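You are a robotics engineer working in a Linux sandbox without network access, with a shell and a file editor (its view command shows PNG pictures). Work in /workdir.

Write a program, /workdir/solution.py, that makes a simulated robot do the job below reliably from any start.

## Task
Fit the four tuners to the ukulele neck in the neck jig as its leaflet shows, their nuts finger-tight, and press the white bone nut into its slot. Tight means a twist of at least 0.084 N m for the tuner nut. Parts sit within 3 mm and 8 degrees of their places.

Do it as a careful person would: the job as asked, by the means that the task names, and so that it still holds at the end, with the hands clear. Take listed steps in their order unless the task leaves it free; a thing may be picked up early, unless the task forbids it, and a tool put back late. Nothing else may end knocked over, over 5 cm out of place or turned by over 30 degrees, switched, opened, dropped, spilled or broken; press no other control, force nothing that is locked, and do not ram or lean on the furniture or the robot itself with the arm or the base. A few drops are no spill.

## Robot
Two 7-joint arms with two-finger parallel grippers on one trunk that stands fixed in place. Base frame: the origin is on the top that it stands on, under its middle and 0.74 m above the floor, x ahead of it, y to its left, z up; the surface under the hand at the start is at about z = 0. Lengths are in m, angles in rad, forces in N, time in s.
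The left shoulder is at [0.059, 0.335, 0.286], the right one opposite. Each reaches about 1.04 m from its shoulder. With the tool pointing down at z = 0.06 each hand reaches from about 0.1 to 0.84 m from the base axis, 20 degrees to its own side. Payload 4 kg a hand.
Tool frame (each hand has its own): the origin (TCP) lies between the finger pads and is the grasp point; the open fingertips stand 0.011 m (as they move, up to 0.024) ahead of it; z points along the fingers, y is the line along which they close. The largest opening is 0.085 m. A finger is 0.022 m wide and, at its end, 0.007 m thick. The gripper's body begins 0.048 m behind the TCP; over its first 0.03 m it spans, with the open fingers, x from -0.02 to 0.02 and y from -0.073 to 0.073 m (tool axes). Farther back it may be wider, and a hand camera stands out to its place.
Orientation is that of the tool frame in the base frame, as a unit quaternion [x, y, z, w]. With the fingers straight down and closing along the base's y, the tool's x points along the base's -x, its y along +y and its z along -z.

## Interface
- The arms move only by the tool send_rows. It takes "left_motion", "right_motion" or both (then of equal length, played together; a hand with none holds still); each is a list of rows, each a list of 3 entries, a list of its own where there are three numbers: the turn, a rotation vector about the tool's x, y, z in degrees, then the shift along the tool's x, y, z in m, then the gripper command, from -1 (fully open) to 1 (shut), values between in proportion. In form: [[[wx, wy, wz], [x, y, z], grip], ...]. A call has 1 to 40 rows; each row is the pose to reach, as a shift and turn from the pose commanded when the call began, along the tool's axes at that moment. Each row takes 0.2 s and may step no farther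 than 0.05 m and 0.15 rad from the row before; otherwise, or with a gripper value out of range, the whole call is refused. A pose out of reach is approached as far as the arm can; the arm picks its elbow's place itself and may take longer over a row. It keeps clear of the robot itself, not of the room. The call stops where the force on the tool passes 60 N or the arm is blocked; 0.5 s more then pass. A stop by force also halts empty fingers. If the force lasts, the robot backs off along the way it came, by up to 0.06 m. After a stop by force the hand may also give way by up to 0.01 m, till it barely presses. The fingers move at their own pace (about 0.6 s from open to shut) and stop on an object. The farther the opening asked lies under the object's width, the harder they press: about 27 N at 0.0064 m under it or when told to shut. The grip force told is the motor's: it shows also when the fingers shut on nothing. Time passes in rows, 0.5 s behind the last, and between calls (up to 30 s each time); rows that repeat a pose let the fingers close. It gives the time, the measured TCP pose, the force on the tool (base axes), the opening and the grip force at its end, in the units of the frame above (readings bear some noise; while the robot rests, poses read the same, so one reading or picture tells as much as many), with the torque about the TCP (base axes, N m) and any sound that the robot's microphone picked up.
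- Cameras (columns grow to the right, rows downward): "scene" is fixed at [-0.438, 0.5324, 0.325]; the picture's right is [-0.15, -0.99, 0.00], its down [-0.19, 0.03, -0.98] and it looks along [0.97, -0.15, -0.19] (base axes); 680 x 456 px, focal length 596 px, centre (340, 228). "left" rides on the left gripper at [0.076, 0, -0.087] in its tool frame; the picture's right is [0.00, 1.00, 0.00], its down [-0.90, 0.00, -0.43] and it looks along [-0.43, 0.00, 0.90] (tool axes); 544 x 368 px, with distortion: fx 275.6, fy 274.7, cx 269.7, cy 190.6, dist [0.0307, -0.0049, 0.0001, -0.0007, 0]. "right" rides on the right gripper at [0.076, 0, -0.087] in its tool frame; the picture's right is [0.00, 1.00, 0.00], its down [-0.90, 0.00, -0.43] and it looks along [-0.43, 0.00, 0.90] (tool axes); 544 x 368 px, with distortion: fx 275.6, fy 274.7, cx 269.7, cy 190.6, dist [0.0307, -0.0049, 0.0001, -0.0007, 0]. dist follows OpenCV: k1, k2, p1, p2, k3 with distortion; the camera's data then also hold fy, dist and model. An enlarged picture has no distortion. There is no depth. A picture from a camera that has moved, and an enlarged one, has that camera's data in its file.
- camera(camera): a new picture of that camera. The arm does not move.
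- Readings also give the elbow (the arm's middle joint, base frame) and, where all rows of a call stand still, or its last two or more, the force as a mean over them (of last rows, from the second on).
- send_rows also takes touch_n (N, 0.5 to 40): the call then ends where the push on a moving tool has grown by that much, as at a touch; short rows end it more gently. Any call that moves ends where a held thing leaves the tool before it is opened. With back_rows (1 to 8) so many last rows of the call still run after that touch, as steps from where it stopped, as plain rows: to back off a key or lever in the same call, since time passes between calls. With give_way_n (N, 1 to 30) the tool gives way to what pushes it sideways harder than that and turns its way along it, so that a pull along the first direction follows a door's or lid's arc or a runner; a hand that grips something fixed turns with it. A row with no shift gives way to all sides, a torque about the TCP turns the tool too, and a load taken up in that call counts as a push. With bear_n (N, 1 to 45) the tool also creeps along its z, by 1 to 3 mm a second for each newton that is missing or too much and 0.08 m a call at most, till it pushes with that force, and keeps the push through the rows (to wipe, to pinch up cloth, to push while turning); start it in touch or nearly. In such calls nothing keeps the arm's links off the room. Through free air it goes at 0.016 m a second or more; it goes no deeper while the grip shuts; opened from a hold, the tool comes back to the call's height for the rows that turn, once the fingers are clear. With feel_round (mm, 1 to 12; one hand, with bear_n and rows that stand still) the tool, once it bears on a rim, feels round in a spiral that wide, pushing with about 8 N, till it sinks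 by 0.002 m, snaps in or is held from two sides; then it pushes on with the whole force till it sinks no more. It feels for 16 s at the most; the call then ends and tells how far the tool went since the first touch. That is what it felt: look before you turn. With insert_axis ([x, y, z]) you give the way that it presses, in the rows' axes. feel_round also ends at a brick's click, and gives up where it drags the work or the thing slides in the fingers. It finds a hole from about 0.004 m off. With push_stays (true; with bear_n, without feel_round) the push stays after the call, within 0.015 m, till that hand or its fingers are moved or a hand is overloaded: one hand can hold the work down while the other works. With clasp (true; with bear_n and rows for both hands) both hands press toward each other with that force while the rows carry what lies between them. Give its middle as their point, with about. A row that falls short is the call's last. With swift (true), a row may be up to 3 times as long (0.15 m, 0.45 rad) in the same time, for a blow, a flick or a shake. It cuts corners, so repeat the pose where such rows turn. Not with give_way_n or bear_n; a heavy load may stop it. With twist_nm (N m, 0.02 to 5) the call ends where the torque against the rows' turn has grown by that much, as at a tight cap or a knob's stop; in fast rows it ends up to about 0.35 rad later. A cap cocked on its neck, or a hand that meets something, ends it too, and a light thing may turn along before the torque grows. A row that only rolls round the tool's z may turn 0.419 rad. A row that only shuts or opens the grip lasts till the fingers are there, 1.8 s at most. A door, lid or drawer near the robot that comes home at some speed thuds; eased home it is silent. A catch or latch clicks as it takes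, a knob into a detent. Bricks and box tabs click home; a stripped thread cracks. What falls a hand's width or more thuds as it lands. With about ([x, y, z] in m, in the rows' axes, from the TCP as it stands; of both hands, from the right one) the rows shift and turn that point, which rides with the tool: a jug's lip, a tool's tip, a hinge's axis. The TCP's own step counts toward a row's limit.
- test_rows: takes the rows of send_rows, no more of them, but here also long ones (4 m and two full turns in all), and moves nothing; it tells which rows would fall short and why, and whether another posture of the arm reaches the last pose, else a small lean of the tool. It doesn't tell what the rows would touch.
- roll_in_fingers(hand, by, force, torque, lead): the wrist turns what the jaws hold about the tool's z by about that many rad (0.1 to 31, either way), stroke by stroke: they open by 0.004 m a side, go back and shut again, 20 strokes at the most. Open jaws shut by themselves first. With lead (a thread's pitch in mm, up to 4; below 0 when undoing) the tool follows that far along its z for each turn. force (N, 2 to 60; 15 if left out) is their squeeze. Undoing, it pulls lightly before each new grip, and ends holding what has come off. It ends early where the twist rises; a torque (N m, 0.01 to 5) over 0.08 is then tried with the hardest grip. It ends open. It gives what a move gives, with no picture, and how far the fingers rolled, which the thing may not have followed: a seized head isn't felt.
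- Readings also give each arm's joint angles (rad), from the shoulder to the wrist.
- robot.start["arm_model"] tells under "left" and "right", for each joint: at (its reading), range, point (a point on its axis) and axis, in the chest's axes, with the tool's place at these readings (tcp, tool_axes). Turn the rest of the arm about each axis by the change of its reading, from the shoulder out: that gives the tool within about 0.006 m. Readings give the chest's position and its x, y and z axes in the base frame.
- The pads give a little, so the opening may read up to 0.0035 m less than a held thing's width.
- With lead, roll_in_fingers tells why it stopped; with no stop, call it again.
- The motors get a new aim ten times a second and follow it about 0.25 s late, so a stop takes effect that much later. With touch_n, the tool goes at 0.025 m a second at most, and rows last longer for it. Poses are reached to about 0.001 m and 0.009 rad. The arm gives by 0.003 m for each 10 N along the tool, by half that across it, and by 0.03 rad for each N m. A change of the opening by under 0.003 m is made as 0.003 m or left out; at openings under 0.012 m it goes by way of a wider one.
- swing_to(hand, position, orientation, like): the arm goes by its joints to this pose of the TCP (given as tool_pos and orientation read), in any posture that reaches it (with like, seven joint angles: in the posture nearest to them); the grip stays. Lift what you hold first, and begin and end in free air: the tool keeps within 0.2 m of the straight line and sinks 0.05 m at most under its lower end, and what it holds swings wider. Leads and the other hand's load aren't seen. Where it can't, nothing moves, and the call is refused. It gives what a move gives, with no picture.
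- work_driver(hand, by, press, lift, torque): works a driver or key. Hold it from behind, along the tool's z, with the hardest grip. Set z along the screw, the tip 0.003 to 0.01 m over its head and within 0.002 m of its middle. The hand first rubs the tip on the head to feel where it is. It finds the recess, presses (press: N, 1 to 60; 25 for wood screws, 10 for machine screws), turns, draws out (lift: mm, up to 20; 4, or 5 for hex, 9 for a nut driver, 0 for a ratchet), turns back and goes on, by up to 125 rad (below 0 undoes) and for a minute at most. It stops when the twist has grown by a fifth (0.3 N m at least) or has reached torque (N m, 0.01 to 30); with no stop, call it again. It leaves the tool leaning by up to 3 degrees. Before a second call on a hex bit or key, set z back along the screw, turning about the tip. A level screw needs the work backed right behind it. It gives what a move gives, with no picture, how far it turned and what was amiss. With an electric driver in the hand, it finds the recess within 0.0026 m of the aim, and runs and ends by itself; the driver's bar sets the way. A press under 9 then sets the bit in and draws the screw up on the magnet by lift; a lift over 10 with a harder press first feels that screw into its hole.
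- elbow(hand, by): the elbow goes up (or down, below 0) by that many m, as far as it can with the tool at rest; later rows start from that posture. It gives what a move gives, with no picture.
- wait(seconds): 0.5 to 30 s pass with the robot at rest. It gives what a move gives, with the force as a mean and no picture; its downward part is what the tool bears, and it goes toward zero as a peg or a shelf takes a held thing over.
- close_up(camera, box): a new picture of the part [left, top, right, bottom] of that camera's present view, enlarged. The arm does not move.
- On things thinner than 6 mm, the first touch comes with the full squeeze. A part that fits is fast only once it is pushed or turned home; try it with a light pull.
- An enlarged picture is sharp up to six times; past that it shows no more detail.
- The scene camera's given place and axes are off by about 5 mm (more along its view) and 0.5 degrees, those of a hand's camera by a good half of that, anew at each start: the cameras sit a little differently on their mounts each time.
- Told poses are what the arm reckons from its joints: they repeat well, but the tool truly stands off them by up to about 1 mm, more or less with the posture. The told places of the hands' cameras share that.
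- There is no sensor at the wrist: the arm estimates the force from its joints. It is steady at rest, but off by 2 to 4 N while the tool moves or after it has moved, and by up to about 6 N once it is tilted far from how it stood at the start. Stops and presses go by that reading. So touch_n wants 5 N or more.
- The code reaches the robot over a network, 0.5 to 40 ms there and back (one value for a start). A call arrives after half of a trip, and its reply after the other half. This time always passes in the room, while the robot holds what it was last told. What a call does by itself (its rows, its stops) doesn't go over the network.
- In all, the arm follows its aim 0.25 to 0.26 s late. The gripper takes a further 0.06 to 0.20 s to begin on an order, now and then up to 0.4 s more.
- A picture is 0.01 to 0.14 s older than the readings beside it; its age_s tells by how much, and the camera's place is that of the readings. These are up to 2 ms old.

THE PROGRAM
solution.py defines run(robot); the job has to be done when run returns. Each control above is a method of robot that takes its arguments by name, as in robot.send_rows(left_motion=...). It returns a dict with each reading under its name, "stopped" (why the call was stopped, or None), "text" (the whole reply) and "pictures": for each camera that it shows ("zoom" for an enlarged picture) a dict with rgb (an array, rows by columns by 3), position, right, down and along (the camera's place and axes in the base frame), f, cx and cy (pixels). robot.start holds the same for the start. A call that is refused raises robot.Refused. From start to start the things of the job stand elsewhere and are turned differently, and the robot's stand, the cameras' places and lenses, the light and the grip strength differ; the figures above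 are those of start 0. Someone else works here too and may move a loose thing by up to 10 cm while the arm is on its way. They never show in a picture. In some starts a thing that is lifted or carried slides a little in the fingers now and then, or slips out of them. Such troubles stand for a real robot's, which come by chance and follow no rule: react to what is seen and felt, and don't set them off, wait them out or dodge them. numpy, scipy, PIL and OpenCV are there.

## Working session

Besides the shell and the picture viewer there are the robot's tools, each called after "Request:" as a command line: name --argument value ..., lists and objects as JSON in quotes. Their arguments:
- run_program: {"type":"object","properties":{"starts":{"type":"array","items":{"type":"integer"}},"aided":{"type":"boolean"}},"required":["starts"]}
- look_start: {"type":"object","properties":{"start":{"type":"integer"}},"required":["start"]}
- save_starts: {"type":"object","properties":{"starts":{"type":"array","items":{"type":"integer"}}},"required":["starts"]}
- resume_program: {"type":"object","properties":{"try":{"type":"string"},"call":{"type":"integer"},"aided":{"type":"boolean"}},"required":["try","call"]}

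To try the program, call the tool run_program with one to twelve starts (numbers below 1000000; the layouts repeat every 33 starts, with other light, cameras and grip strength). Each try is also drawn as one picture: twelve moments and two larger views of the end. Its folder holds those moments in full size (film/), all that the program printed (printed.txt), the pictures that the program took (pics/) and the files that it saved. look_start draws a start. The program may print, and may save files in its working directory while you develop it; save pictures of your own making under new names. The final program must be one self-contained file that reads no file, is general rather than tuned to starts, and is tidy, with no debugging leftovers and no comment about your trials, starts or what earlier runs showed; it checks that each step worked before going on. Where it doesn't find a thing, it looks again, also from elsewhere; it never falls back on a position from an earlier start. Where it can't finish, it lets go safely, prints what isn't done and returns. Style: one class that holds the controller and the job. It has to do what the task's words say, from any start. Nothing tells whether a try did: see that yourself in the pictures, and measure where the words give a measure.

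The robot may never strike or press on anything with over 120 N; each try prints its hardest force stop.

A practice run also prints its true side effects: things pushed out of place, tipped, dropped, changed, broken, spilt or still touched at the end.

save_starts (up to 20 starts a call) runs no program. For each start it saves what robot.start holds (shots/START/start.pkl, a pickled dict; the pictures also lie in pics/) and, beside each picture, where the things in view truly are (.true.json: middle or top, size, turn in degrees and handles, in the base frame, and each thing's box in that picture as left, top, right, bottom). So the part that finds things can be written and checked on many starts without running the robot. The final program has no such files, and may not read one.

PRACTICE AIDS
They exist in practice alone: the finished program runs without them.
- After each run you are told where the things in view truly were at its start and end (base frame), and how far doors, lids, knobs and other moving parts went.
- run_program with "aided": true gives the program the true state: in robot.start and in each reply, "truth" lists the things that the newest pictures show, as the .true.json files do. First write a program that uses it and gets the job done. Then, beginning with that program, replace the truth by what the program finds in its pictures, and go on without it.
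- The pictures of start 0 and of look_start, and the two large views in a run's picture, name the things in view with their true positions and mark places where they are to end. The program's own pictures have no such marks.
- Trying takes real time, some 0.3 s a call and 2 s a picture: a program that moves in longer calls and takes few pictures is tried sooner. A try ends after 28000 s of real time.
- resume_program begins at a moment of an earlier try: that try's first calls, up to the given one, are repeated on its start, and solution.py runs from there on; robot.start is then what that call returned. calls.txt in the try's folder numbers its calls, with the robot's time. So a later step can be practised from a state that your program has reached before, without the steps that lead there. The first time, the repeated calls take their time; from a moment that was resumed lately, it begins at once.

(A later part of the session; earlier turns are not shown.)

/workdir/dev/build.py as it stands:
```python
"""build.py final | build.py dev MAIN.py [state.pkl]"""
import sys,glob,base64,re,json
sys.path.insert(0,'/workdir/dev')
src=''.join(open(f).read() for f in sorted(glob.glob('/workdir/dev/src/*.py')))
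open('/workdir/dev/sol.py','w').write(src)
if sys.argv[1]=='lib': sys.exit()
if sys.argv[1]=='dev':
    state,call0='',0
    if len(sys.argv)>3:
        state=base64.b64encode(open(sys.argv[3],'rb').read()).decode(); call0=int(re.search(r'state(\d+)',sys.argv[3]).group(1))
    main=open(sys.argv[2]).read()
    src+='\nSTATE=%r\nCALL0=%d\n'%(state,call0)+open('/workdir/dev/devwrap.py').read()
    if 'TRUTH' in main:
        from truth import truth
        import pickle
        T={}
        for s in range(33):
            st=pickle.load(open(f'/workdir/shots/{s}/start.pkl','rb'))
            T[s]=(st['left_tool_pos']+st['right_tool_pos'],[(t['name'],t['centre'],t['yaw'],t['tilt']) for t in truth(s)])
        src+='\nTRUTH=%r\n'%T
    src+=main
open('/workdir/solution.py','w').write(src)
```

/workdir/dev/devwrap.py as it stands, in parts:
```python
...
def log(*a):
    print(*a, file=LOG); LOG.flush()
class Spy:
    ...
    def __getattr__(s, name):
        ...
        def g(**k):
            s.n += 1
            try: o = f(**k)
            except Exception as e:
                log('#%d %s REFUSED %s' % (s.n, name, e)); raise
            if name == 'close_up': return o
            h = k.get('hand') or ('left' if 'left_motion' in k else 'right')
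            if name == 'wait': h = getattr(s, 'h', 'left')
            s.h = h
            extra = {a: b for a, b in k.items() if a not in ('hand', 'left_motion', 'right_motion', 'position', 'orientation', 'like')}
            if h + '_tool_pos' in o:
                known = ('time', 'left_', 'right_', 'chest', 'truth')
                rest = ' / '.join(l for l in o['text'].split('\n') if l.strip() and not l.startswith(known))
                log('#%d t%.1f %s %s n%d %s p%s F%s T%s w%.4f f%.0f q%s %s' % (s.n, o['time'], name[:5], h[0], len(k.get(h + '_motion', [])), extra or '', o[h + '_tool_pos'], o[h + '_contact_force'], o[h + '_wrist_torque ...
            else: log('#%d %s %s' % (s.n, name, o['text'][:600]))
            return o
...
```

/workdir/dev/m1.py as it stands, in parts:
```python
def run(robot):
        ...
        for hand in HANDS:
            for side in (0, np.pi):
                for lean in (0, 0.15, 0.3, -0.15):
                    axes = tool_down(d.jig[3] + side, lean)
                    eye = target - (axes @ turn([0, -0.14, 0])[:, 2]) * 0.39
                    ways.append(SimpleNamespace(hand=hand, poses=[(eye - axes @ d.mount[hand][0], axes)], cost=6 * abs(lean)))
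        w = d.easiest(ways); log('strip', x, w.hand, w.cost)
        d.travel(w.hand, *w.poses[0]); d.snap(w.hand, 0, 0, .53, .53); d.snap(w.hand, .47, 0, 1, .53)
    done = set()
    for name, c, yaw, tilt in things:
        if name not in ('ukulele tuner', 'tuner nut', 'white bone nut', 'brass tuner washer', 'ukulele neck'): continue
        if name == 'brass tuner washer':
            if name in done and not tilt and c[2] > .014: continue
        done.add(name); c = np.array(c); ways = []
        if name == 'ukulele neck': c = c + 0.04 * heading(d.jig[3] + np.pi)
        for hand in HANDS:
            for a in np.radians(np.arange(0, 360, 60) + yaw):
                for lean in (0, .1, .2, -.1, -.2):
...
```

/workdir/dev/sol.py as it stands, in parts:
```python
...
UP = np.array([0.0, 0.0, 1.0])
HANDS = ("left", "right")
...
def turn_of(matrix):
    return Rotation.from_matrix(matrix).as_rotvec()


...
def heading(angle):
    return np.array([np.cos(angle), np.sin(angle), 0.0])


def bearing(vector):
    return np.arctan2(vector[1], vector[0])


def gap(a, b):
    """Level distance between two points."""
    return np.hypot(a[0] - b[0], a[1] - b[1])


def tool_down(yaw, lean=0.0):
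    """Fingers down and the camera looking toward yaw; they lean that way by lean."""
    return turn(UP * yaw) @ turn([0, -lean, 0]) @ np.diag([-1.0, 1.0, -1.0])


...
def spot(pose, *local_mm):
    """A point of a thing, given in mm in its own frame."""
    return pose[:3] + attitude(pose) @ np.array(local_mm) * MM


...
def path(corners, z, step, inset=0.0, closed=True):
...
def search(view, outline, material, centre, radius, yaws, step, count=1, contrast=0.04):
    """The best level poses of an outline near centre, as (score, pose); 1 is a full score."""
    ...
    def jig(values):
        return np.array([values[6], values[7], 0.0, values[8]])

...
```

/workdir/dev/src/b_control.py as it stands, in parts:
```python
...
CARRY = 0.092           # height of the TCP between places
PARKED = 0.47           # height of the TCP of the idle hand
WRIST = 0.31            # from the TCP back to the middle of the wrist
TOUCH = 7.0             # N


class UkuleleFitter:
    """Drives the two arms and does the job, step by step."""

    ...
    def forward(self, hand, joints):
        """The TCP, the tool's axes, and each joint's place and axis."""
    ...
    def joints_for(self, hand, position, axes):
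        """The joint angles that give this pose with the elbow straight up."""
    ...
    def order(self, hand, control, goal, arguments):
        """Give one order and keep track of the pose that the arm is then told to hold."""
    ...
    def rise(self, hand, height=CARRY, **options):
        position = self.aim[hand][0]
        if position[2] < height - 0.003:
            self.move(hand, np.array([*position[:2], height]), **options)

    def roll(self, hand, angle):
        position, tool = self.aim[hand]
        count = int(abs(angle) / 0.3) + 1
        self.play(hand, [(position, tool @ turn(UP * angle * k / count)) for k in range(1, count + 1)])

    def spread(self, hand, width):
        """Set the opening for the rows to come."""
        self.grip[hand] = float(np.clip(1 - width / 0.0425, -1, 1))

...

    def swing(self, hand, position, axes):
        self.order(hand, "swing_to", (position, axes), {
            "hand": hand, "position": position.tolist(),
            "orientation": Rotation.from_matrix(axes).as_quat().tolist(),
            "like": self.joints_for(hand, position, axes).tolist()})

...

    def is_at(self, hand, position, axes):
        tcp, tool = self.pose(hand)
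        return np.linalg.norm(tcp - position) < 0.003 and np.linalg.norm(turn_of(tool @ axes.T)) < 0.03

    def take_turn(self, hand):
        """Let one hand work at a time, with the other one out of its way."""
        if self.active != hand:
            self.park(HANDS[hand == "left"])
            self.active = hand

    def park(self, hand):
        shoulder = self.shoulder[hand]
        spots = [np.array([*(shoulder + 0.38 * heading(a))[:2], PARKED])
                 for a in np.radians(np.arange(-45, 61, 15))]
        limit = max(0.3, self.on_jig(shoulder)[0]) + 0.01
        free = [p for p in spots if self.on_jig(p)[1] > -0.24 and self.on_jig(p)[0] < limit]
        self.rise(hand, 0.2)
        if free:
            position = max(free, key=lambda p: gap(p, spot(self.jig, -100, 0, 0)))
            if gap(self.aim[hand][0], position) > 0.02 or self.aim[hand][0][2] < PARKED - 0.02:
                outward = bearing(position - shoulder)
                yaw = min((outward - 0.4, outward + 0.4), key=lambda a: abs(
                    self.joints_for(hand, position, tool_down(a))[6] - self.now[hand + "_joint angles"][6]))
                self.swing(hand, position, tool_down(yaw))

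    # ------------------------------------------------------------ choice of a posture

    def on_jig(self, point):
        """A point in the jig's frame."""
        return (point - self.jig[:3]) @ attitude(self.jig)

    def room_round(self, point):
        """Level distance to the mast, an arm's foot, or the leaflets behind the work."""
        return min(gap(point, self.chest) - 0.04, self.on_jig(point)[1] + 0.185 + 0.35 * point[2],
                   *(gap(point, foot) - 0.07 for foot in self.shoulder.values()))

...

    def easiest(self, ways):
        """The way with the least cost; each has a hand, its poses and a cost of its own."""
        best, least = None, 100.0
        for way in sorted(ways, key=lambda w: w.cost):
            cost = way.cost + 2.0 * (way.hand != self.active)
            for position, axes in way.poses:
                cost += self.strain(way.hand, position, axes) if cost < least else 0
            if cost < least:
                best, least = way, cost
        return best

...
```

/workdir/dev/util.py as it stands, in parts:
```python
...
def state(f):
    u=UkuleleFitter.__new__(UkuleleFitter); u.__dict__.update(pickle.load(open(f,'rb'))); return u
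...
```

View /workdir/dev/m.png

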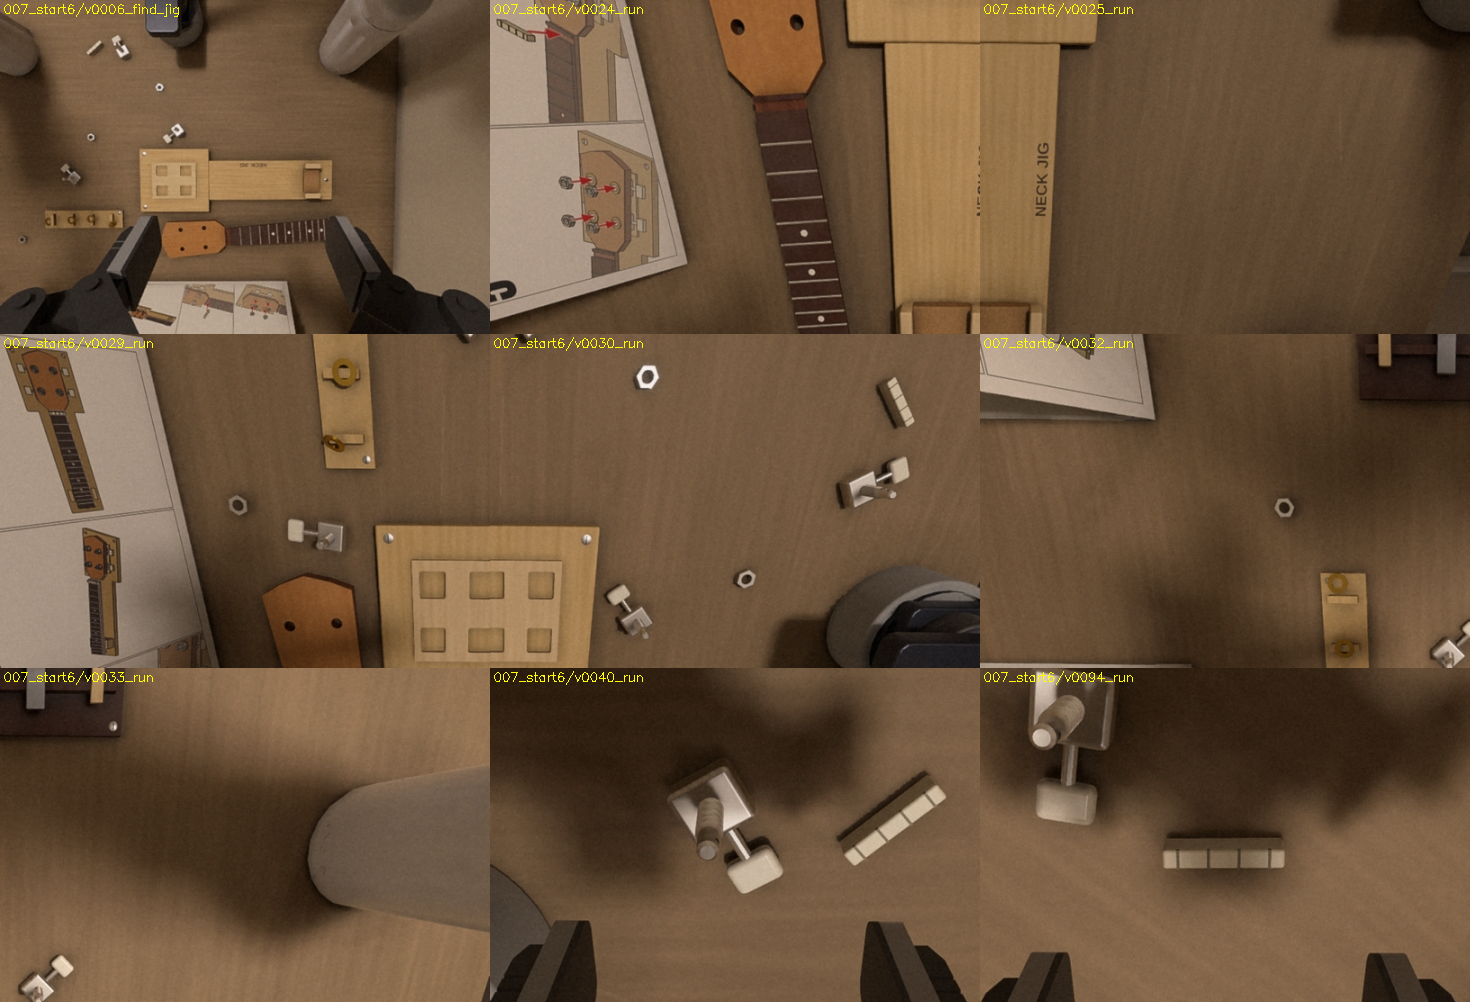

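```bash
cd /workdir; python3 - <<'E'
p='/workdir/dev/src/b_control.py'; s=open(p).read()
a=s.index('    def roll(self'); b=s.index('    def spread(')
s=s[:a]+s[b:]
a=s.index('    def swing(self'); b=s.index('    def is_at(')
s=s[:a]+'''    def joints(self, hand):
        return np.array(self.now[hand + "_joint angles"])

    def swing(self, hand, position, axes):
        """Go by the joints to a pose, with the elbow up; false if the arm didn't get there."""
        try:
            self.order(hand, "swing_to", (position, axes), {
                "hand": hand, "position": position.tolist(),
                "orientation": Rotation.from_matrix(axes).as_quat().tolist(),
                "like": self.joints_for(hand, position, axes).tolist()})
        except self.robot.Refused:
            return False
        return self.is_at(hand, position, axes)

    def routes(self, hand, goal):
        """Lists of postures to pass on the way to goal, the clearest and shortest first."""
        now, shoulder = self.joints(hand), self.shoulder[hand]
        routes = [[]]
        for reach, height in ((0.34, CARRY + 0.01), (0.22, 0.15), (0.32, 0.36)):
            drawn_in = self.joints_for(hand, np.array([shoulder[0] + reach, shoulder[1], height]), tool_down(1))
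            for rolls in ((now[6], now[6]), (goal[6], goal[6]), (now[6], goal[6])):
                routes.append([np.r_[end[0] + end[2] * self.arms[hand]["axis"][0][2], drawn_in[1:6], roll]
                               for end, roll in zip((now, goal), np.clip(rolls, -2.95, 2.95))])
        enough = min(0.025, *(self.clearance(*self.forward(hand, q)[:2]) - 0.005 for q in (now, goal)))

        def cost(route):
            legs = list(zip([now] + route, route + [goal]))
            room = min(self.clearance(*self.forward(hand, a + t * (b - a))[:2])
                       for a, b in legs for t in np.linspace(0, 1, 12))
            return 1000 * max(0, enough - room) + sum(np.abs(b - a).max() + 0.3 for a, b in legs)

        return sorted(routes, key=cost)

    def sweep(self, hand, position, axes):
        self.rise(hand)
        goal = self.joints_for(hand, position, axes)
        for attempt in range(3):
            route = [self.forward(hand, q)[:2] for q in self.routes(hand, goal)[attempt]]
            if all(self.swing(hand, *pose) for pose in route + [(position, axes)]):
                return True
        return False

    def travel(self, hand, position, axes):
        """Go to a pose in free air, with the other hand out of the way; true if it got there."""
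        if self.active != hand:
            self.park(HANDS[hand == "left"])
            self.active = hand
        return self.sweep(hand, position, axes)

'''+s[b:]
a=s.index('    def take_turn('); b=s.index('    # ------------------------------------------------------------ choice')
s=s[:a]+'''    def park(self, hand):
        """Put a hand high up and to its own side, but short of the walls."""
        shoulder = self.shoulder[hand]
        spots = [np.array([*(shoulder + 0.38 * heading(a))[:2], PARKED])
                 for a in np.radians(np.arange(-45, 61, 15))]
        limit = max(0.3, self.on_jig(shoulder)[0]) + 0.01
        position = max(spots, key=lambda p: gap(p, spot(self.jig, -100, 0, 0))
                       - 10 * max(0, -0.24 - self.on_jig(p)[1], self.on_jig(p)[0] - limit))
        outward = bearing(position - shoulder)
        axes = min((tool_down(outward + side) for side in (-0.8, 0.8)),
                   key=lambda a: abs(self.joints_for(hand, position, a)[6] - self.joints(hand)[6]))
        if not self.is_at(hand, position, axes):
            self.sweep(hand, position, axes)

'''+s[b:]
a=s.index('    def room_round('); b=s.index('    def easiest(')
s=s[:a]+'''    def clearance(self, position, axes):
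        """How far the hand keeps from the mast, the arms' feet, and the leaflets behind the work."""
        points = position + HAND_SHAPE[:, :3] @ axes.T
        leaflets = 0.185 + np.where(points[:, 2] < 0.3, 0.35 * points[:, 2], 0.18)
        room = np.min([gap(points.T, self.chest) - 0.045, self.on_jig(points)[:, 1] + leaflets,
                       *(gap(points.T, foot) - 0.07 for foot in self.shoulder.values())], 0)
        return np.min(room - HAND_SHAPE[:, 3])

    def strain(self, hand, position, axes):
        """How awkward a pose is for this arm; over 100 if it is out of reach."""
        stretch = np.linalg.norm(position - WRIST * axes[:, 2] - self.shoulder[hand])
        if not 0.252 < stretch < 0.726:
            return 200.0
        roll = abs(self.joints_for(hand, position, axes)[6])
        camera = self.clearance(position - 0.06 * axes[:, 0] * -1, axes) if False else self.clearance(position, axes)
        return (150 * max(0, 0.28 - stretch, stretch - 0.68) + 100 * max(0, 0.03 - camera)
                + (200 if roll > 3.0 else 10 * max(0, roll - 2.8)))

'''.replace('''        camera = self.clearance(position - 0.06 * axes[:, 0] * -1, axes) if False else self.clearance(position, axes)
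''','''        room = self.clearance(position, axes)
''').replace('0.03 - camera','0.03 - room')+s[b:]
s=s.replace('''TOUCH = 7.0             # N
''','''TOUCH = 7.0             # N
# Balls round the camera, the knuckles and the wrist: x, y, z in the tool's frame, and radius.
HAND_SHAPE = np.array([[0.08, 0, -0.1, 0.035], [0, 0.04, -0.06, 0.025], [0, -0.04, -0.06, 0.025],
                       [0, 0, -0.16, 0.045]])
''')
s=s.replace('''self.now[hand + "_joint angles"][6]))
        views''','''self.joints(hand)[6]))
        views''')
open(p,'w').write(s)
s=open('/workdir/dev/devwrap.py').read()
s=s.replace("not l.startswith(known))","not l.startswith(known) and 'joints allow' not in l)")
open('/workdir/dev/devwrap.py','w').write(s)
s=open('/workdir/dev/m1.py').read()
s=s.replace("    done = set()\n","""    if s == 28:
        for h, dirs in (('left', (-20, 0, 45, 90)), ('right', (-110, -60, -20, 20))):
            d.travel(h, d.jig[:3] + UP * .1, tool_down(d.jig[3]))
            for a in dirs:
                for z in (.03, .15, .35):
                    out = []
                    for rel in (180, 90, 0):
                        p0, R0 = d.aim[h]; R = tool_down(np.radians(a + rel)); w = np.degrees(turn_of(R0.T @ R)).tolist()
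                        rs = np.arange(.2, .02, -.01)
                        rows = [[w, (R0.T @ (r * heading(np.radians(a)) + UP * z - p0)).tolist(), .3] for r in rs]
                        t = robot.test_rows(**{h + '_motion': rows})['text']; d.robot.n += 1
                        out.append(t[:330].replace('\\n', ' '))
                    log('MAST', h, a, z, out)
    done = set()
""")
open('/workdir/dev/m1.py','w').write(s)
E
python3 dev/build.py dev dev/m1.py; python3 - <<'E'
import sys; sys.path.insert(0,'/workdir/dev')
from util import *
u=state('/workdir/runs/007_start6/state0019.pkl')
t=time.time(); print(u.routes('left',u.joints_for('left',np.array([.052,-.115,.092]),tool_down(2)))[:2],time.time()-t)
E
```

```text
[[], [array([ 0.914 ,  0.4036,  0.    ,  2.1489, -0.0001,  0.5891, -2.189 ]), array([ 1.5862,  0.4036,  0.    ,  2.1489, -0.0001,  0.5891, -2.189 ])]] 0.08345580101013184
```

Request:
run_program --starts '[28,5,24,1,14,23,10,9]'

```text
start 28: the program ran to its end; ended at 196 s after 135 calls; force stops 0; side effects: none; picture: runs/008_start28/film.png
truly, at the start (base frame, m): ukulele neck middle [0.436, 0.234, 0.011], turned -88.0 degrees; ukulele tuner middle [0.1, -0.091, 0.021], turned -70.0 degrees; brass tuner washer middle [0.4, -0.042, 0.015], turned -93.0 degrees; ukulele tuner middle [0.118, -0.025, 0.021], turned -128.0 degrees; brass tuner washer middle [0.4, -0.08, 0.015], turned -90.0 degrees; ukulele tuner middle [0.267, -0.242, 0.021], turned 49.0 degrees; brass tuner washer middle [0.395, -0.118, 0.015], turned -94.0 degrees; ukulele tuner middle [0.342, -0.048, 0.021], turned -153.0 degrees; brass tuner washer middle [0.411, -0.158, 0.013], turned -74.0 degrees; tuner nut middle [0.446, -0.159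, 0.003], turned -29.0 degrees; tuner nut middle [0.237, -0.051, 0.003], turned 94.0 degrees; tuner nut middle [0.21, -0.258, 0.003], turned 41.0 degrees; tuner nut middle [0.222, 0.064, 0.003], turned 131.0 degrees; white bone nut middle [0.117, 0.053, 0.005], turned -49.0 degrees; tuner leaflet middle [0.609, 0.095, 0.133], turned -86.0 degrees; maple spacer middle [0.362, -0.35, 0.016], turned -90.0 degrees
truly, at the end (base frame, m): ukulele neck middle [0.436, 0.234, 0.011], turned -88.0 degrees; ukulele tuner middle [0.1, -0.091, 0.021], turned -70.0 degrees; brass tuner washer middle [0.4, -0.042, 0.015], turned -93.0 degrees; ukulele tuner middle [0.118, -0.025, 0.021], turned -128.0 degrees; brass tuner washer middle [0.4, -0.08, 0.015], turned -90.0 degrees; ukulele tuner middle [0.267, -0.242, 0.021], turned 49.0 degrees; brass tuner washer middle [0.395, -0.118, 0.015], turned -94.0 degrees; ukulele tuner middle [0.342, -0.048, 0.021], turned -153.0 degrees; brass tuner washer middle [0.411, -0.158, 0.013], turned -74.0 degrees; tuner nut middle [0.446, -0.159, 0.003], turned -29.0 degrees; tuner nut middle [0.237, -0.051, 0.003], turned 94.0 degrees; tuner nut middle [0.21, -0.258, 0.003], turned 41.0 degrees; tuner nut middle [0.222, 0.064, 0.003], turned 131.0 degrees; white bone nut middle [0.117, 0.053, 0.005], turned -49.0 degrees; maple spacer middle [0.278, -0.35, 0.016], turned -90.0 degrees

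start 5: the program ran to its end; ended at 176 s after 68 calls; force stops 0; side effects: none; picture: runs/008_start5/film.png
truly, at the start (base frame, m): ukulele neck middle [0.316, 0.214, 0.011], turned -89.0 degrees; ukulele tuner middle [0.157, -0.151, 0.021], turned -173.0 degrees; brass tuner washer middle [0.251, -0.092, 0.015], turned -96.0 degrees; ukulele tuner middle [0.313, -0.068, 0.021], turned -144.0 degrees; brass tuner washer middle [0.25, -0.13, 0.015], turned -90.0 degrees; ukulele tuner middle [0.065, 0.12, 0.021], turned 89.0 degrees; brass tuner washer middle [0.25, -0.17, 0.015], turned -90.0 degrees; brass tuner washer middle [0.254, -0.209, 0.015], turned -98.0 degrees; tuner nut middle [0.392, -0.187, 0.003], turned -125.0 degrees; tuner nut middle [0.308, -0.121, 0.003], turned 67.0 degrees; tuner nut middle [0.345, -0.14, 0.003], turned -24.0 degrees; tuner nut middle [0.341, -0.238, 0.003], turned 44.0 degrees; white bone nut middle [-0.051, -0.109, 0.005], turned -154.0 degrees; tuner leaflet middle [0.479, 0.06, 0.133], turned -90.0 degrees; pickup leaflet middle [0.479, -0.55, 0.133], turned -90.0 degrees
truly, at the end (base frame, m): ukulele neck middle [0.316, 0.214, 0.011], turned -89.0 degrees; ukulele tuner middle [0.313, -0.068, 0.021], turned -144.0 degrees; ukulele tuner middle [0.065, 0.12, 0.021], turned 89.0 degrees; brass tuner washer middle [0.25, -0.17, 0.015], turned -90.0 degrees; ukulele tuner middle [0.175, -0.258, 0.021], turned 133.0 degrees; brass tuner washer middle [0.254, -0.209, 0.015], turned -98.0 degrees; tuner nut middle [0.392, -0.187, 0.003], turned -125.0 degrees; tuner nut middle [0.308, -0.121, 0.003], turned 67.0 degrees; tuner nut middle [0.345, -0.14, 0.003], turned -24.0 degrees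; tuner nut middle [0.341, -0.238, 0.003], turned 44.0 degrees; white bone nut middle [-0.051, -0.109, 0.005], turned -154.0 degrees; maple spacer middle [0.212, -0.4, 0.016], turned -90.0 degrees; tuner leaflet middle [0.479, 0.06, 0.133], turned -90.0 degrees

start 24: the program ran to its end; ended at 186 s after 62 calls; force stops 0; side effects: none; picture: runs/008_start24/film.png
truly, at the start (base frame, m): ukulele neck middle [0.468, 0.328, 0.011], turned -93.0 degrees; ukulele tuner middle [0.269, -0.039, 0.021], turned -65.0 degrees; brass tuner washer middle [0.395, 0.058, 0.015], turned -94.0 degrees; ukulele tuner middle [0.486, -0.046, 0.021], turned -144.0 degrees; brass tuner washer middle [0.4, 0.02, 0.015], turned -90.0 degrees; ukulele tuner middle [0.276, -0.124, 0.021], turned 155.0 degrees; brass tuner washer middle [0.4, -0.02, 0.015], turned -90.0 degrees; ukulele tuner middle [0.163, 0.156, 0.021], turned -108.0 degrees; brass tuner washer middle [0.4, -0.06, 0.015], turned -90.0 degrees; tuner nut middle [0.328, -0.044, 0.003], turned 58.0 degrees; tuner nut middle [0.148, 0.222, 0.003], turned 54.0 degrees; tuner nut middle [0.314, 0.021, 0.003], turned 134.0 degrees; tuner nut middle [0.038, 0.174, 0.003], turned -70.0 degrees; white bone nut middle [0.461, 0.046, 0.005], turned -149.0 degrees; tuner leaflet middle [0.629, 0.21, 0.133], turned -90.0 degrees; maple spacer middle [0.362, -0.25, 0.016], turned -90.0 degrees
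truly, at the end (base frame, m): ukulele neck middle [0.468, 0.328, 0.011], turned -93.0 degrees; ukulele tuner middle [0.269, -0.039, 0.021], turned -65.0 degrees; brass tuner washer middle [0.395, 0.058, 0.015], turned -94.0 degrees; ukulele tuner middle [0.486, -0.046, 0.021], turned -144.0 degrees; brass tuner washer middle [0.4, 0.02, 0.015], turned -90.0 degrees; ukulele tuner middle [0.276, -0.124, 0.021], turned 155.0 degrees; brass tuner washer middle [0.4, -0.02, 0.015], turned -90.0 degrees; ukulele tuner middle [0.163, 0.156, 0.021], turned -108.0 degrees; brass tuner washer middle [0.4, -0.06, 0.015], turned -90.0 degrees; tuner nut middle [0.328, -0.044, 0.003], turned 58.0 degrees; tuner nut middle [0.148, 0.222, 0.003], turned 54.0 degrees; tuner nut middle [0.314, 0.021, 0.003], turned 134.0 degrees; tuner nut middle [0.038, 0.174, 0.003], turned -70.0 degrees; white bone nut middle [0.461, 0.046, 0.005], turned -149.0 degrees; tuner leaflet middle [0.629, 0.21, 0.133], turned -90.0 degrees

start 1: the program ran to its end; ended at 141 s after 56 calls; force stops 0; side effects: none; picture: runs/008_start1/film.png
truly, at the start (base frame, m): ukulele neck middle [0.445, 0.112, 0.011], turned -90.0 degrees; ukulele tuner middle [0.214, -0.311, 0.021], turned -173.0 degrees; brass tuner washer middle [0.4, -0.14, 0.015], turned -90.0 degrees; ukulele tuner middle [0.319, -0.258, 0.021], turned -111.0 degrees; brass tuner washer middle [0.396, -0.182, 0.015], turned -86.0 degrees; brass tuner washer middle [0.4, -0.22, 0.015], turned -90.0 degrees; ukulele tuner middle [0.049, -0.08, 0.021], turned 64.0 degrees; brass tuner washer middle [0.399, -0.26, 0.015], turned -102.0 degrees; tuner nut middle [0.281, -0.147, 0.003], turned 105.0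 degrees; tuner nut middle [0.519, -0.264, 0.003], turned -56.0 degrees; tuner nut middle [0.437, -0.1, 0.003], turned -168.0 degrees; tuner nut middle [0.485, -0.252, 0.003], turned -171.0 degrees; white bone nut middle [0.379, -0.098, 0.005], turned 138.0 degrees; tuner leaflet middle [0.609, 0.0, 0.133], turned -90.0 degrees; maple spacer middle [0.362, -0.45, 0.016], turned -90.0 degrees; cream slug coil middle [0.425, -0.49, 0.006], turned -90.0 degrees
truly, at the end (base frame, m): ukulele neck middle [0.445, 0.112, 0.011], turned -90.0 degrees; ukulele tuner middle [0.214, -0.311, 0.021], turned -173.0 degrees; brass tuner washer middle [0.4, -0.14, 0.015], turned -90.0 degrees; ukulele tuner middle [0.319, -0.258, 0.021], turned -111.0 degrees; brass tuner washer middle [0.396, -0.182, 0.015], turned -86.0 degrees; ukulele tuner middle [0.196, 0.011, 0.021], turned -159.0 degrees; brass tuner washer middle [0.4, -0.22, 0.015], turned -90.0 degrees; ukulele tuner middle [0.049, -0.08, 0.021], turned 64.0 degrees; brass tuner washer middle [0.399, -0.26, 0.015], turned -102.0 degrees; tuner nut middle [0.281, -0.147, 0.003], turned 105.0 degrees; tuner nut middle [0.519, -0.264, 0.003], turned -56.0 degrees; tuner nut middle [0.437, -0.1, 0.003], turned -168.0 degrees; tuner nut middle [0.485, -0.252, 0.003], turned -171.0 degrees; white bone nut middle [0.379, -0.098, 0.005], turned 138.0 degrees; tuner leaflet middle [0.609, 0.0, 0.133], turned -90.0 degrees; maple spacer middle [0.362, -0.45, 0.016], turned -90.0 degrees

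start 14: the program ran to its end; ended at 164 s after 65 calls; force stops 0; side effects: none; picture: runs/008_start14/film.png
truly, at the start (base frame, m): ukulele neck middle [0.356, 0.265, 0.011], turned -86.0 degrees; ukulele tuner middle [0.005, 0.104, 0.021], turned 85.0 degrees; brass tuner washer middle [0.311, -0.038, 0.012], turned -82.0 degrees; ukulele tuner middle [0.349, 0.029, 0.021], turned 5.0 degrees; brass tuner washer middle [0.3, -0.08, 0.015], turned -90.0 degrees; ukulele tuner middle [0.4, -0.154, 0.021], turned 131.0 degrees; brass tuner washer middle [0.3, -0.12, 0.015], turned -90.0 degrees; ukulele tuner middle [0.173, -0.204, 0.021], turned -120.0 degrees; brass tuner washer middle [0.3, -0.16, 0.015], turned -90.0 degrees; tuner nut middle [0.369, -0.078, 0.003], turned -139.0 degrees; tuner nut middle [0.129, -0.115, 0.003], turned 116.0 degrees; tuner nut middle [0.342, -0.262, 0.003], turned 128.0 degrees; white bone nut middle [0.127, -0.024, 0.005], turned 162.0 degrees; tuner leaflet middle [0.529, 0.11, 0.133], turned -90.0 degrees; cream slug coil middle [0.325, -0.39, 0.006], turned -90.0 degrees; pickup leaflet middle [0.529, -0.5, 0.133], turned -90.0 degrees
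truly, at the end (base frame, m): ukulele neck middle [0.356, 0.265, 0.011], turned -86.0 degrees; ukulele tuner middle [0.005, 0.104, 0.021], turned 85.0 degrees; ukulele tuner middle [0.349, 0.029, 0.021], turned 5.0 degrees; brass tuner washer middle [0.3, -0.08, 0.015], turned -90.0 degrees; ukulele tuner middle [0.4, -0.154, 0.021], turned 131.0 degrees; brass tuner washer middle [0.3, -0.12, 0.015], turned -90.0 degrees; ukulele tuner middle [0.173, -0.204, 0.021], turned -120.0 degrees; brass tuner washer middle [0.3, -0.16, 0.015], turned -90.0 degrees; tuner nut middle [0.369, -0.078, 0.003], turned -139.0 degrees; tuner nut middle [0.129, -0.115, 0.003], turned 116.0 degrees; tuner nut middle [0.342, -0.262, 0.003], turned 128.0 degrees; white bone nut middle [0.127, -0.024, 0.005], turned 162.0 degrees; tuner leaflet middle [0.529, 0.11, 0.133], turned -90.0 degrees; pickup leaflet middle [0.529, -0.5, 0.133], turned -90.0 degrees

start 23: the program ran to its end; ended at 182 s after 54 calls; force stops 0; side effects: none; picture: runs/008_start23/film.png
truly, at the start (base frame, m): ukulele neck middle [0.431, 0.314, 0.011], turned -87.0 degrees; ukulele tuner middle [0.178, 0.089, 0.021], turned -25.0 degrees; brass tuner washer middle [0.39, -0.037, 0.012], turned -100.0 degrees; ukulele tuner middle [0.199, -0.208, 0.021], turned 86.0 degrees; brass tuner washer middle [0.397, -0.07, 0.011], turned -89.0 degrees; ukulele tuner middle [0.474, -0.082, 0.021], turned 115.0 degrees; brass tuner washer middle [0.401, -0.108, 0.007], turned -89.0 degrees; ukulele tuner middle [0.27, -0.04, 0.021], turned 68.0 degrees; brass tuner washer middle [0.397, -0.173, 0.007], turned -92.0 degrees; tuner nut middle [0.328, -0.105, 0.003], turned -125.0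 degrees; tuner nut middle [0.279, -0.148, 0.003], turned -175.0 degrees; tuner nut middle [0.348, -0.203, 0.003], turned -178.0 degrees; white bone nut middle [0.487, -0.216, 0.005], turned 32.0 degrees; tuner leaflet middle [0.622, 0.063, 0.133], turned -91.0 degrees; maple spacer middle [0.362, -0.35, 0.016], turned -90.0 degrees; cream slug coil middle [0.425, -0.39, 0.006], turned -90.0 degrees
truly, at the end (base frame, m): ukulele neck middle [0.431, 0.314, 0.011], turned -87.0 degrees; ukulele tuner middle [0.178, 0.089, 0.021], turned -25.0 degrees; brass tuner washer middle [0.39, -0.037, 0.012], turned -100.0 degrees; ukulele tuner middle [0.199, -0.208, 0.021], turned 86.0 degrees; brass tuner washer middle [0.397, -0.07, 0.011], turned -89.0 degrees; ukulele tuner middle [0.474, -0.082, 0.021], turned 115.0 degrees; ukulele tuner middle [0.214, -0.041, 0.021], turned 69.0 degrees; brass tuner washer middle [0.397, -0.173, 0.007], turned -92.0 degrees; tuner nut middle [0.328, -0.105, 0.003], turned -125.0 degrees; tuner nut middle [0.279, -0.148, 0.003], turned -175.0 degrees; tuner nut middle [0.348, -0.203, 0.003], turned -178.0 degrees; white bone nut middle [0.487, -0.216, 0.005], turned 32.0 degrees; cream slug coil middle [0.425, -0.39, 0.006], turned -90.0 degrees; open nickel cover middle [0.431, -0.5, 0.009], turned -90.0 degrees; tuner leaflet middle [0.622, 0.063, 0.133], turned -91.0 degrees; pickup leaflet middle [0.629, -0.5, 0.133], turned -90.0 degrees

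start 10: the program ran to its end; ended at 143 s after 56 calls; force stops 0; side effects: none; picture: runs/008_start10/film.png
truly, at the start (base frame, m): ukulele neck middle [0.833, 0.487, 0.011], turned -132.0 degrees; ukulele tuner middle [0.274, 0.238, 0.021], turned -138.0 degrees; brass tuner washer middle [0.578, 0.287, 0.015], turned -137.0 degrees; ukulele tuner middle [0.601, 0.097, 0.021], turned -176.0 degrees; brass tuner washer middle [0.545, 0.262, 0.015], turned -135.0 degrees; ukulele tuner middle [0.455, 0.132, 0.021], turned -50.0 degrees; brass tuner washer middle [0.523, 0.226, 0.012], turned -135.0 degrees; ukulele tuner middle [0.432, 0.484, 0.021], turned -109.0 degrees; brass tuner washer middle [0.488, 0.205, 0.015], turned -135.0 degrees; tuner nut middle [0.453, 0.582, 0.003], turned 88.0 degrees; tuner nut middle [0.521, 0.167, 0.003], turned 113.0 degrees; tuner nut middle [0.375, 0.281, 0.003], turned -162.0 degrees; tuner nut middle [0.597, 0.201, 0.003], turned -132.0 degrees; white bone nut middle [0.525, 0.374, 0.005], turned 12.0 degrees; maple spacer middle [0.327, 0.098, 0.016], turned -135.0 degrees; bar magnet middle [0.297, 0.127, 0.016], turned -135.0 degrees
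truly, at the end (base frame, m): ukulele neck middle [0.833, 0.487, 0.011], turned -132.0 degrees; ukulele tuner middle [0.274, 0.238, 0.021], turned -138.0 degrees; brass tuner washer middle [0.578, 0.287, 0.015], turned -137.0 degrees; ukulele tuner middle [0.601, 0.097, 0.021], turned -176.0 degrees; brass tuner washer middle [0.545, 0.262, 0.015], turned -135.0 degrees; ukulele tuner middle [0.4, 0.212, 0.021], turned -48.0 degrees; brass tuner washer middle [0.523, 0.226, 0.012], turned -135.0 degrees; ukulele tuner middle [0.432, 0.484, 0.021], turned -109.0 degrees; brass tuner washer middle [0.488, 0.205, 0.015], turned -135.0 degrees; tuner nut middle [0.453, 0.582, 0.003], turned 88.0 degrees; tuner nut middle [0.521, 0.167, 0.003], turned 113.0 degrees; tuner nut middle [0.375, 0.281, 0.003], turned -162.0 degrees; tuner nut middle [0.597, 0.201, 0.003], turned -132.0 degrees; white bone nut middle [0.525, 0.374, 0.005], turned 12.0 degrees; tuner leaflet middle [0.841, 0.234, 0.133], turned -135.0 degrees; bar magnet middle [0.297, 0.127, 0.016], turned -135.0 degrees

start 9: the program ran to its end; ended at 167 s after 62 calls; force stops 0; side effects: none; picture: runs/008_start9/film.png
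truly, at the start (base frame, m): ukulele neck middle [0.439, 0.188, 0.011], turned -89.0 degrees; ukulele tuner middle [0.171, 0.047, 0.021], turned -130.0 degrees; brass tuner washer middle [0.4, -0.04, 0.015], turned -90.0 degrees; ukulele tuner middle [0.367, -0.252, 0.021], turned -29.0 degrees; brass tuner washer middle [0.39, -0.077, 0.013], turned -99.0 degrees; ukulele tuner middle [0.306, -0.074, 0.021], turned 47.0 degrees; brass tuner washer middle [0.4, -0.12, 0.015], turned -90.0 degrees; ukulele tuner middle [0.266, -0.238, 0.021], turned 177.0 degrees; brass tuner washer middle [0.407, -0.171, 0.007], turned -86.0 degrees; tuner nut middle [0.194, 0.242, 0.003], turned -82.0 degrees; tuner nut middle [0.175, -0.129, 0.003], turned 57.0 degrees; tuner nut middle [0.22, 0.037, 0.003], turned -159.0 degrees; tuner nut middle [0.295, -0.137, 0.003], turned 50.0 degrees; white bone nut middle [0.161, -0.049, 0.005], turned 163.0 degrees; tuner leaflet middle [0.607, 0.097, 0.133], turned -88.0 degrees; maple spacer middle [0.362, -0.35, 0.016], turned -90.0 degrees
truly, at the end (base frame, m): ukulele neck middle [0.439, 0.188, 0.011], turned -89.0 degrees; ukulele tuner middle [0.171, 0.047, 0.021], turned -130.0 degrees; brass tuner washer middle [0.4, -0.04, 0.015], turned -90.0 degrees; brass tuner washer middle [0.39, -0.077, 0.013], turned -99.0 degrees; ukulele tuner middle [0.341, -0.125, 0.021], turned 50.0 degrees; brass tuner washer middle [0.4, -0.12, 0.015], turned -90.0 degrees; brass tuner washer middle [0.407, -0.171, 0.007], turned -86.0 degrees; tuner nut middle [0.194, 0.242, 0.003], turned -82.0 degrees; tuner nut middle [0.175, -0.129, 0.003], turned 57.0 degrees; tuner nut middle [0.22, 0.037, 0.003], turned -159.0 degrees; tuner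 nut middle [0.295, -0.137, 0.003], turned 50.0 degrees; white bone nut middle [0.161, -0.049, 0.005], turned 163.0 degrees; maple spacer middle [0.278, -0.35, 0.016], turned -90.0 degrees; bar magnet middle [0.32, -0.35, 0.016], turned -90.0 degrees; maple spacer middle [0.362, -0.35, 0.016], turned -90.0 degrees; cream slug coil middle [0.425, -0.39, 0.006], turned -90.0 degrees
```

```bash
cd /workdir; grep -H -E "REFUSED|NOT THERE|stopped|blocked|^jig" runs/008_*/log.txt | cut -c1-250; grep MAST runs/008_start28/log.txt | head -4
```

```text
runs/008_start1/log.txt:jig [ 0.314  -0.01    0.      1.5708]
runs/008_start1/log.txt:jig [ 0.3212 -0.0094  0.      1.5746] [-0.0024  0.0008 -0.0011] [ 0.0033 -0.0047 -0.0007]
runs/008_start1/log.txt:jig [ 0.3204 -0.0091  0.      1.5663]
runs/008_start10/log.txt:jig [0.606  0.43   0.     0.7854]
runs/008_start10/log.txt:jig [0.606  0.4384 0.     0.7875] [ 0.002   0.0025 -0.0005] [-0.0039 -0.0015 -0.0008]
runs/008_start14/log.txt:jig [0.222  0.086  0.     1.5708]
runs/008_start14/log.txt:jig [0.2193 0.0901 0.     1.5656] [0.0013 0.0019 0.0004] [0.0012 0.0006 0.0005]
runs/008_start14/log.txt:jig [0.2197 0.0901 0.     1.5725]
runs/008_start23/log.txt:jig [0.314  0.09   0.     1.5708]
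runs/008_start23/log.txt:jig [0.3186 0.0909 0.     1.577 ] [-0.0016 -0.0011  0.0027] [ 0.0018 -0.0035 -0.0017]
runs/008_start24/log.txt:jig [0.318  0.194  0.     1.5708]
runs/008_start24/log.txt:jig [0.3184 0.1899 0.     1.5687] [ 0.002  -0.0035 -0.0026] [-0.0014 -0.0033  0.0002]
runs/008_start24/log.txt:jig [0.3187 0.1904 0.     1.5704]
runs/008_start28/log.txt:jig [0.314  0.086  0.     1.5708]
runs/008_start28/log.txt:jig [0.3203 0.0886 0.     1.5651] [-0.0013 -0.0009  0.0002] [0.0044 0.0001 0.0006]
runs/008_start28/log.txt:jig [0.3202 0.0886 0.     1.5749]
runs/008_start5/log.txt:jig [0.17   0.042  0.     1.5708]
runs/008_start5/log.txt:jig [0.1706 0.0424 0.     1.5702] [0.002  0.0014 0.    ] [ 0.001   0.0008 -0.0007]
runs/008_start5/log.txt:jig [0.1703 0.0411 0.     1.5729]
runs/008_start9/log.txt:jig [0.314  0.086  0.     1.5708]
runs/008_start9/log.txt:jig [0.3198 0.09   0.     1.5665] [-0.0027  0.0027 -0.0006] [ 0.0014  0.0013 -0.0005]
runs/008_start9/log.txt:jig [0.3198 0.0904 0.     1.5717]
MAST left -20 0.03 ["left hand would fall short: row 15, 16, 17, 18 (row 15: the arm would meet the robot's body; short by 0.01 m and 0.0 rad; no clear posture reaches the last pose from here)", "left hand would fall short: row 11, 12, 13, 14, 15, 16, 17, 18 (row 11: the arm would meet the robot's body; short by 0.011 m and 0.0 rad; no clear posture reaches the last pose from here)", "left hand would fall short: row 11, 12, 13, 14, 15, 16, 17, 18 (row 11: the arm would meet the robot's body; short by 0.009 m and 0.0 rad; no clear posture reaches the last pose from here)"]
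MAST left -20 0.15 ["left hand would fall short: row 18 (row 18: the arm would meet the robot's body; short by 0.011 m and 0.0 rad; no clear posture reaches the last pose from here; it does with the tool turned by [-0.244, 0.087, 0.0] rad about the base axes)", "left hand would fall short: row 15, 16, 17, 18 (row 15: the arm would meet the robot's body; short by 0.013 m and 0.0 rad; no clear posture reaches the last pose from here)", "left hand would fall short: row 14, 15, 16, 17, 18 (row 14: the arm would meet the robot's body; short by 0.01 m and 0.0 rad; no clear posture reaches the last pose from here; it does with the tool turned by [-0.489, 0.175, 0.0] rad about the base axes)"]
MAST left -20 0.35 ['every row is in reach', 'every row is in reach', 'every row is in reach']
MAST left 0 0.03 ["left hand would fall short: row 15, 16, 17, 18 (row 15: the arm would meet the robot's body; short by 0.01 m and 0.0 rad; no clear posture reaches the last pose from here)", "left hand would fall short: row 11, 12, 13, 14, 15, 16, 17, 18 (row 11: the arm would meet the robot's body; short by 0.011 m and 0.0 rad; no clear posture reaches the last pose from here)", "left hand would fall short: row 11, 12, 13, 14, 15, 16, 17, 18 (row 11: the arm would meet the robot's body; short by 0.008 m and 0.0 rad; no clear posture reaches the last pose from here)"]
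```

```bash
cd /workdir; python3 - <<'E'
import re,ast
for l in open('runs/008_start28/log.txt'):
    if l.startswith('MAST'):
        h,a,z=l.split()[1:4]; out=ast.literal_eval(l[l.index('['):]); r=[]
        for t in out:
            m=re.search(r'row (\d+)',t); why=re.search(r'\(row \d+: ([^;]*)',t)
            r.append('%.2f %s'%(0.2-0.01*(int(m.group(1))-1),why.group(1)[-22:] if why else '') if m else 'free')
        print(h,a,z,r)
E
grep -v picture runs/008_start5/log.txt | cut -c1-150 | tail -22
```

```text
left -20 0.03 ["0.06  meet the robot's body", "0.10  meet the robot's body", "0.10  meet the robot's body"]
left -20 0.15 ["0.03  meet the robot's body", "0.06  meet the robot's body", "0.07  meet the robot's body"]
left -20 0.35 ['free', 'free', 'free']
left 0 0.03 ["0.06  meet the robot's body", "0.10  meet the robot's body", "0.10  meet the robot's body"]
left 0 0.15 ["0.03  meet the robot's body", "0.06  meet the robot's body", "0.07  meet the robot's body"]
left 0 0.35 ['free', 'free', 'free']
left 45 0.03 ['0.20 (1 is at the shoulder)', '0.20 (1 is at the shoulder)', '0.20 (1 is at the shoulder)']
left 45 0.15 ["0.04  meet the robot's body", "0.07  meet the robot's body", "0.07  meet the robot's body"]
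left 45 0.35 ['free', 'free', 'free']
left 90 0.03 ['0.20 (1 is at the shoulder)', '0.20 (1 is at the shoulder)', '0.20 (1 is at the shoulder)']
left 90 0.15 ['0.20 (1 is at the shoulder)', '0.20 (1 is at the shoulder)', '0.20 (1 is at the shoulder)']
left 90 0.35 ["0.03  meet the robot's body", 'free', "0.03  meet the robot's body"]
right -110 0.03 ['0.20 (1 is at the shoulder)', '0.20 (1 is at the shoulder)', '0.20 (1 is at the shoulder)']
right -110 0.15 ["0.20  meet the robot's body", "0.20  meet the robot's body", "0.10  meet the robot's body"]
right -110 0.35 ['0.20 (1 is at the shoulder)', "0.20  meet the robot's body", "0.05  meet the robot's body"]
right -60 0.03 ['0.20 (1 is at the shoulder)', '0.20 (1 is at the shoulder)', "0.20  meet the robot's body"]
right -60 0.15 ["0.04  meet the robot's body", '0.20 (1 is at the shoulder)', "0.20  meet the robot's body"]
right -60 0.35 ['free', 'free', "0.20  meet the robot's body"]
right -20 0.03 ["0.06  meet the robot's body", "0.10  meet the robot's body", "0.20  meet the robot's body"]
right -20 0.15 ["0.03  meet the robot's body", "0.06  meet the robot's body", "0.20  meet the robot's body"]
right -20 0.35 ['free', 'free', "0.20  meet the robot's body"]
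right 20 0.03 ["0.06  meet the robot's body", "0.10  meet the robot's body", "0.20  meet the robot's body"]
right 20 0.15 ["0.03  meet the robot's body", "0.06  meet the robot's body", "0.20  meet the robot's body"]
right 20 0.35 ['free', 'free', "0.20  meet the robot's body"]
#47 t104.0 send_ r n1  p[0.1705, 0.0421, 0.092] F[0.1, 0.3, 0.0] T w0.0851 f0 q[1.27, 0.5, -0.01, 2.0, -0.0, 0.64, 0.01] 
#48 t110.9 swing r n0  p[0.1702, 0.0426, 0.0853] F[1.0, 0.0, 0.0] T w0.0851 f0 q[1.3, 0.51, 0.03, 2.02, -0.02, 0.61, -2.16] 
jig [0.1703 0.0411 0.     1.5729]
#50 t112.9 send_ r n1  p[0.1701, 0.0425, 0.0922] F[0.2, -0.4, -0.8] T w0.0604 f0 q[1.3, 0.5, 0.03, 2.01, -0.02, 0.63, -2.16] 
#51 t116.9 swing r n0  p[0.0647, 0.1203, 0.092] F[1.7, 0.4, 0.4] T w0.0600 f0 q[1.55, 0.6, -0.01, 1.8, 0.0, 0.74, -1.05] 
tuner nut [ 0.392 -0.187  0.003] -125.0 0 right 0
#53 t128.3 swing r n0  p[0.3922, -0.1873, 0.0918] F[-1.0, 0.6, 0.1] T w0.0600 f0 q[0.38, 0.46, -0.03, 2.09, 0.02, 0.59, 2.63] 
tuner nut [ 0.308 -0.121  0.003] 67.0 0 right 0
#55 t129.2 swing r n0  p[0.3798, -0.2135, 0.1022] F[1.4, 1.8, -0.2] T w0.0600 f0 q[0.33, 0.4, -0.02, 2.14, 0.01, 0.59, 2.62] 
#56 t130.8 swing r n0  p[0.3201, -0.1108, 0.1016] F[1.3, 0.2, 0.3] T w0.0600 f0 q[0.66, 0.41, -0.04, 2.14, 0.03, 0.59, 2.6] 
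#57 t146.5 swing r n0  p[0.308, -0.1215, 0.0922] F[1.0, -0.6, 0.2] T w0.0600 f0 q[0.75, 0.4, 0.06, 2.21, -0.04, 0.53, -2.62] 
tuner nut [ 0.345 -0.14   0.003] -24.0 0 right 0
#59 t148.2 swing r n0  p[0.211, -0.1697, 0.1504] F[0.3, 0.1, 0.5] T w0.0604 f0 q[0.82, 0.05, 0.01, 2.42, -0.0, 0.67, -2.61] 
#60 t149.5 swing r n0  p[0.2431, -0.2071, 0.1503] F[0.1, 0.4, 0.1] T w0.0600 f0 q[0.7, 0.05, 0.12, 2.42, -0.01, 0.66, -2.61] 
#61 t163.7 swing r n0  p[0.3451, -0.1397, 0.0924] F[0.9, 1.0, 1.0] T w0.0600 f0 q[0.55, 0.43, -0.05, 2.15, 0.03, 0.56, 2.1] 
tuner nut [ 0.341 -0.238  0.003] 44.0 0 right 0
#63 t165.9 swing r n0  p[0.3412, -0.2384, 0.0921] F[1.5, 0.6, 0.0] T w0.0604 f0 q[0.33, 0.36, 0.02, 2.3, -0.02, 0.48, 2.57] 
white bone nut [-0.051 -0.109  0.005] -154.0 0 right 0
#65 t167.4 swing r n0  p[0.2664, -0.254, 0.1501] F[-0.2, 0.3, -1.6] T w0.0604 f0 q[0.33, 0.05, -0.02, 2.42, -0.0, 0.66, 2.58] 
#66 t172.2 swing r n0  p[-0.0388, -0.1336, 0.1496] F[1.7, 0.1, 0.3] T w0.0600 f0 q[1.93, 0.06, -0.11, 2.41, 0.01, 0.67, 2.56] 
#67 t175.8 swing r n0  p[-0.051, -0.1089, 0.0925] F[1.3, 0.1, 1.1] T w0.0604 f0 q[2.05, 0.29, 0.03, 2.43, -0.03, 0.42, 1.6] 
== state 68 end
```

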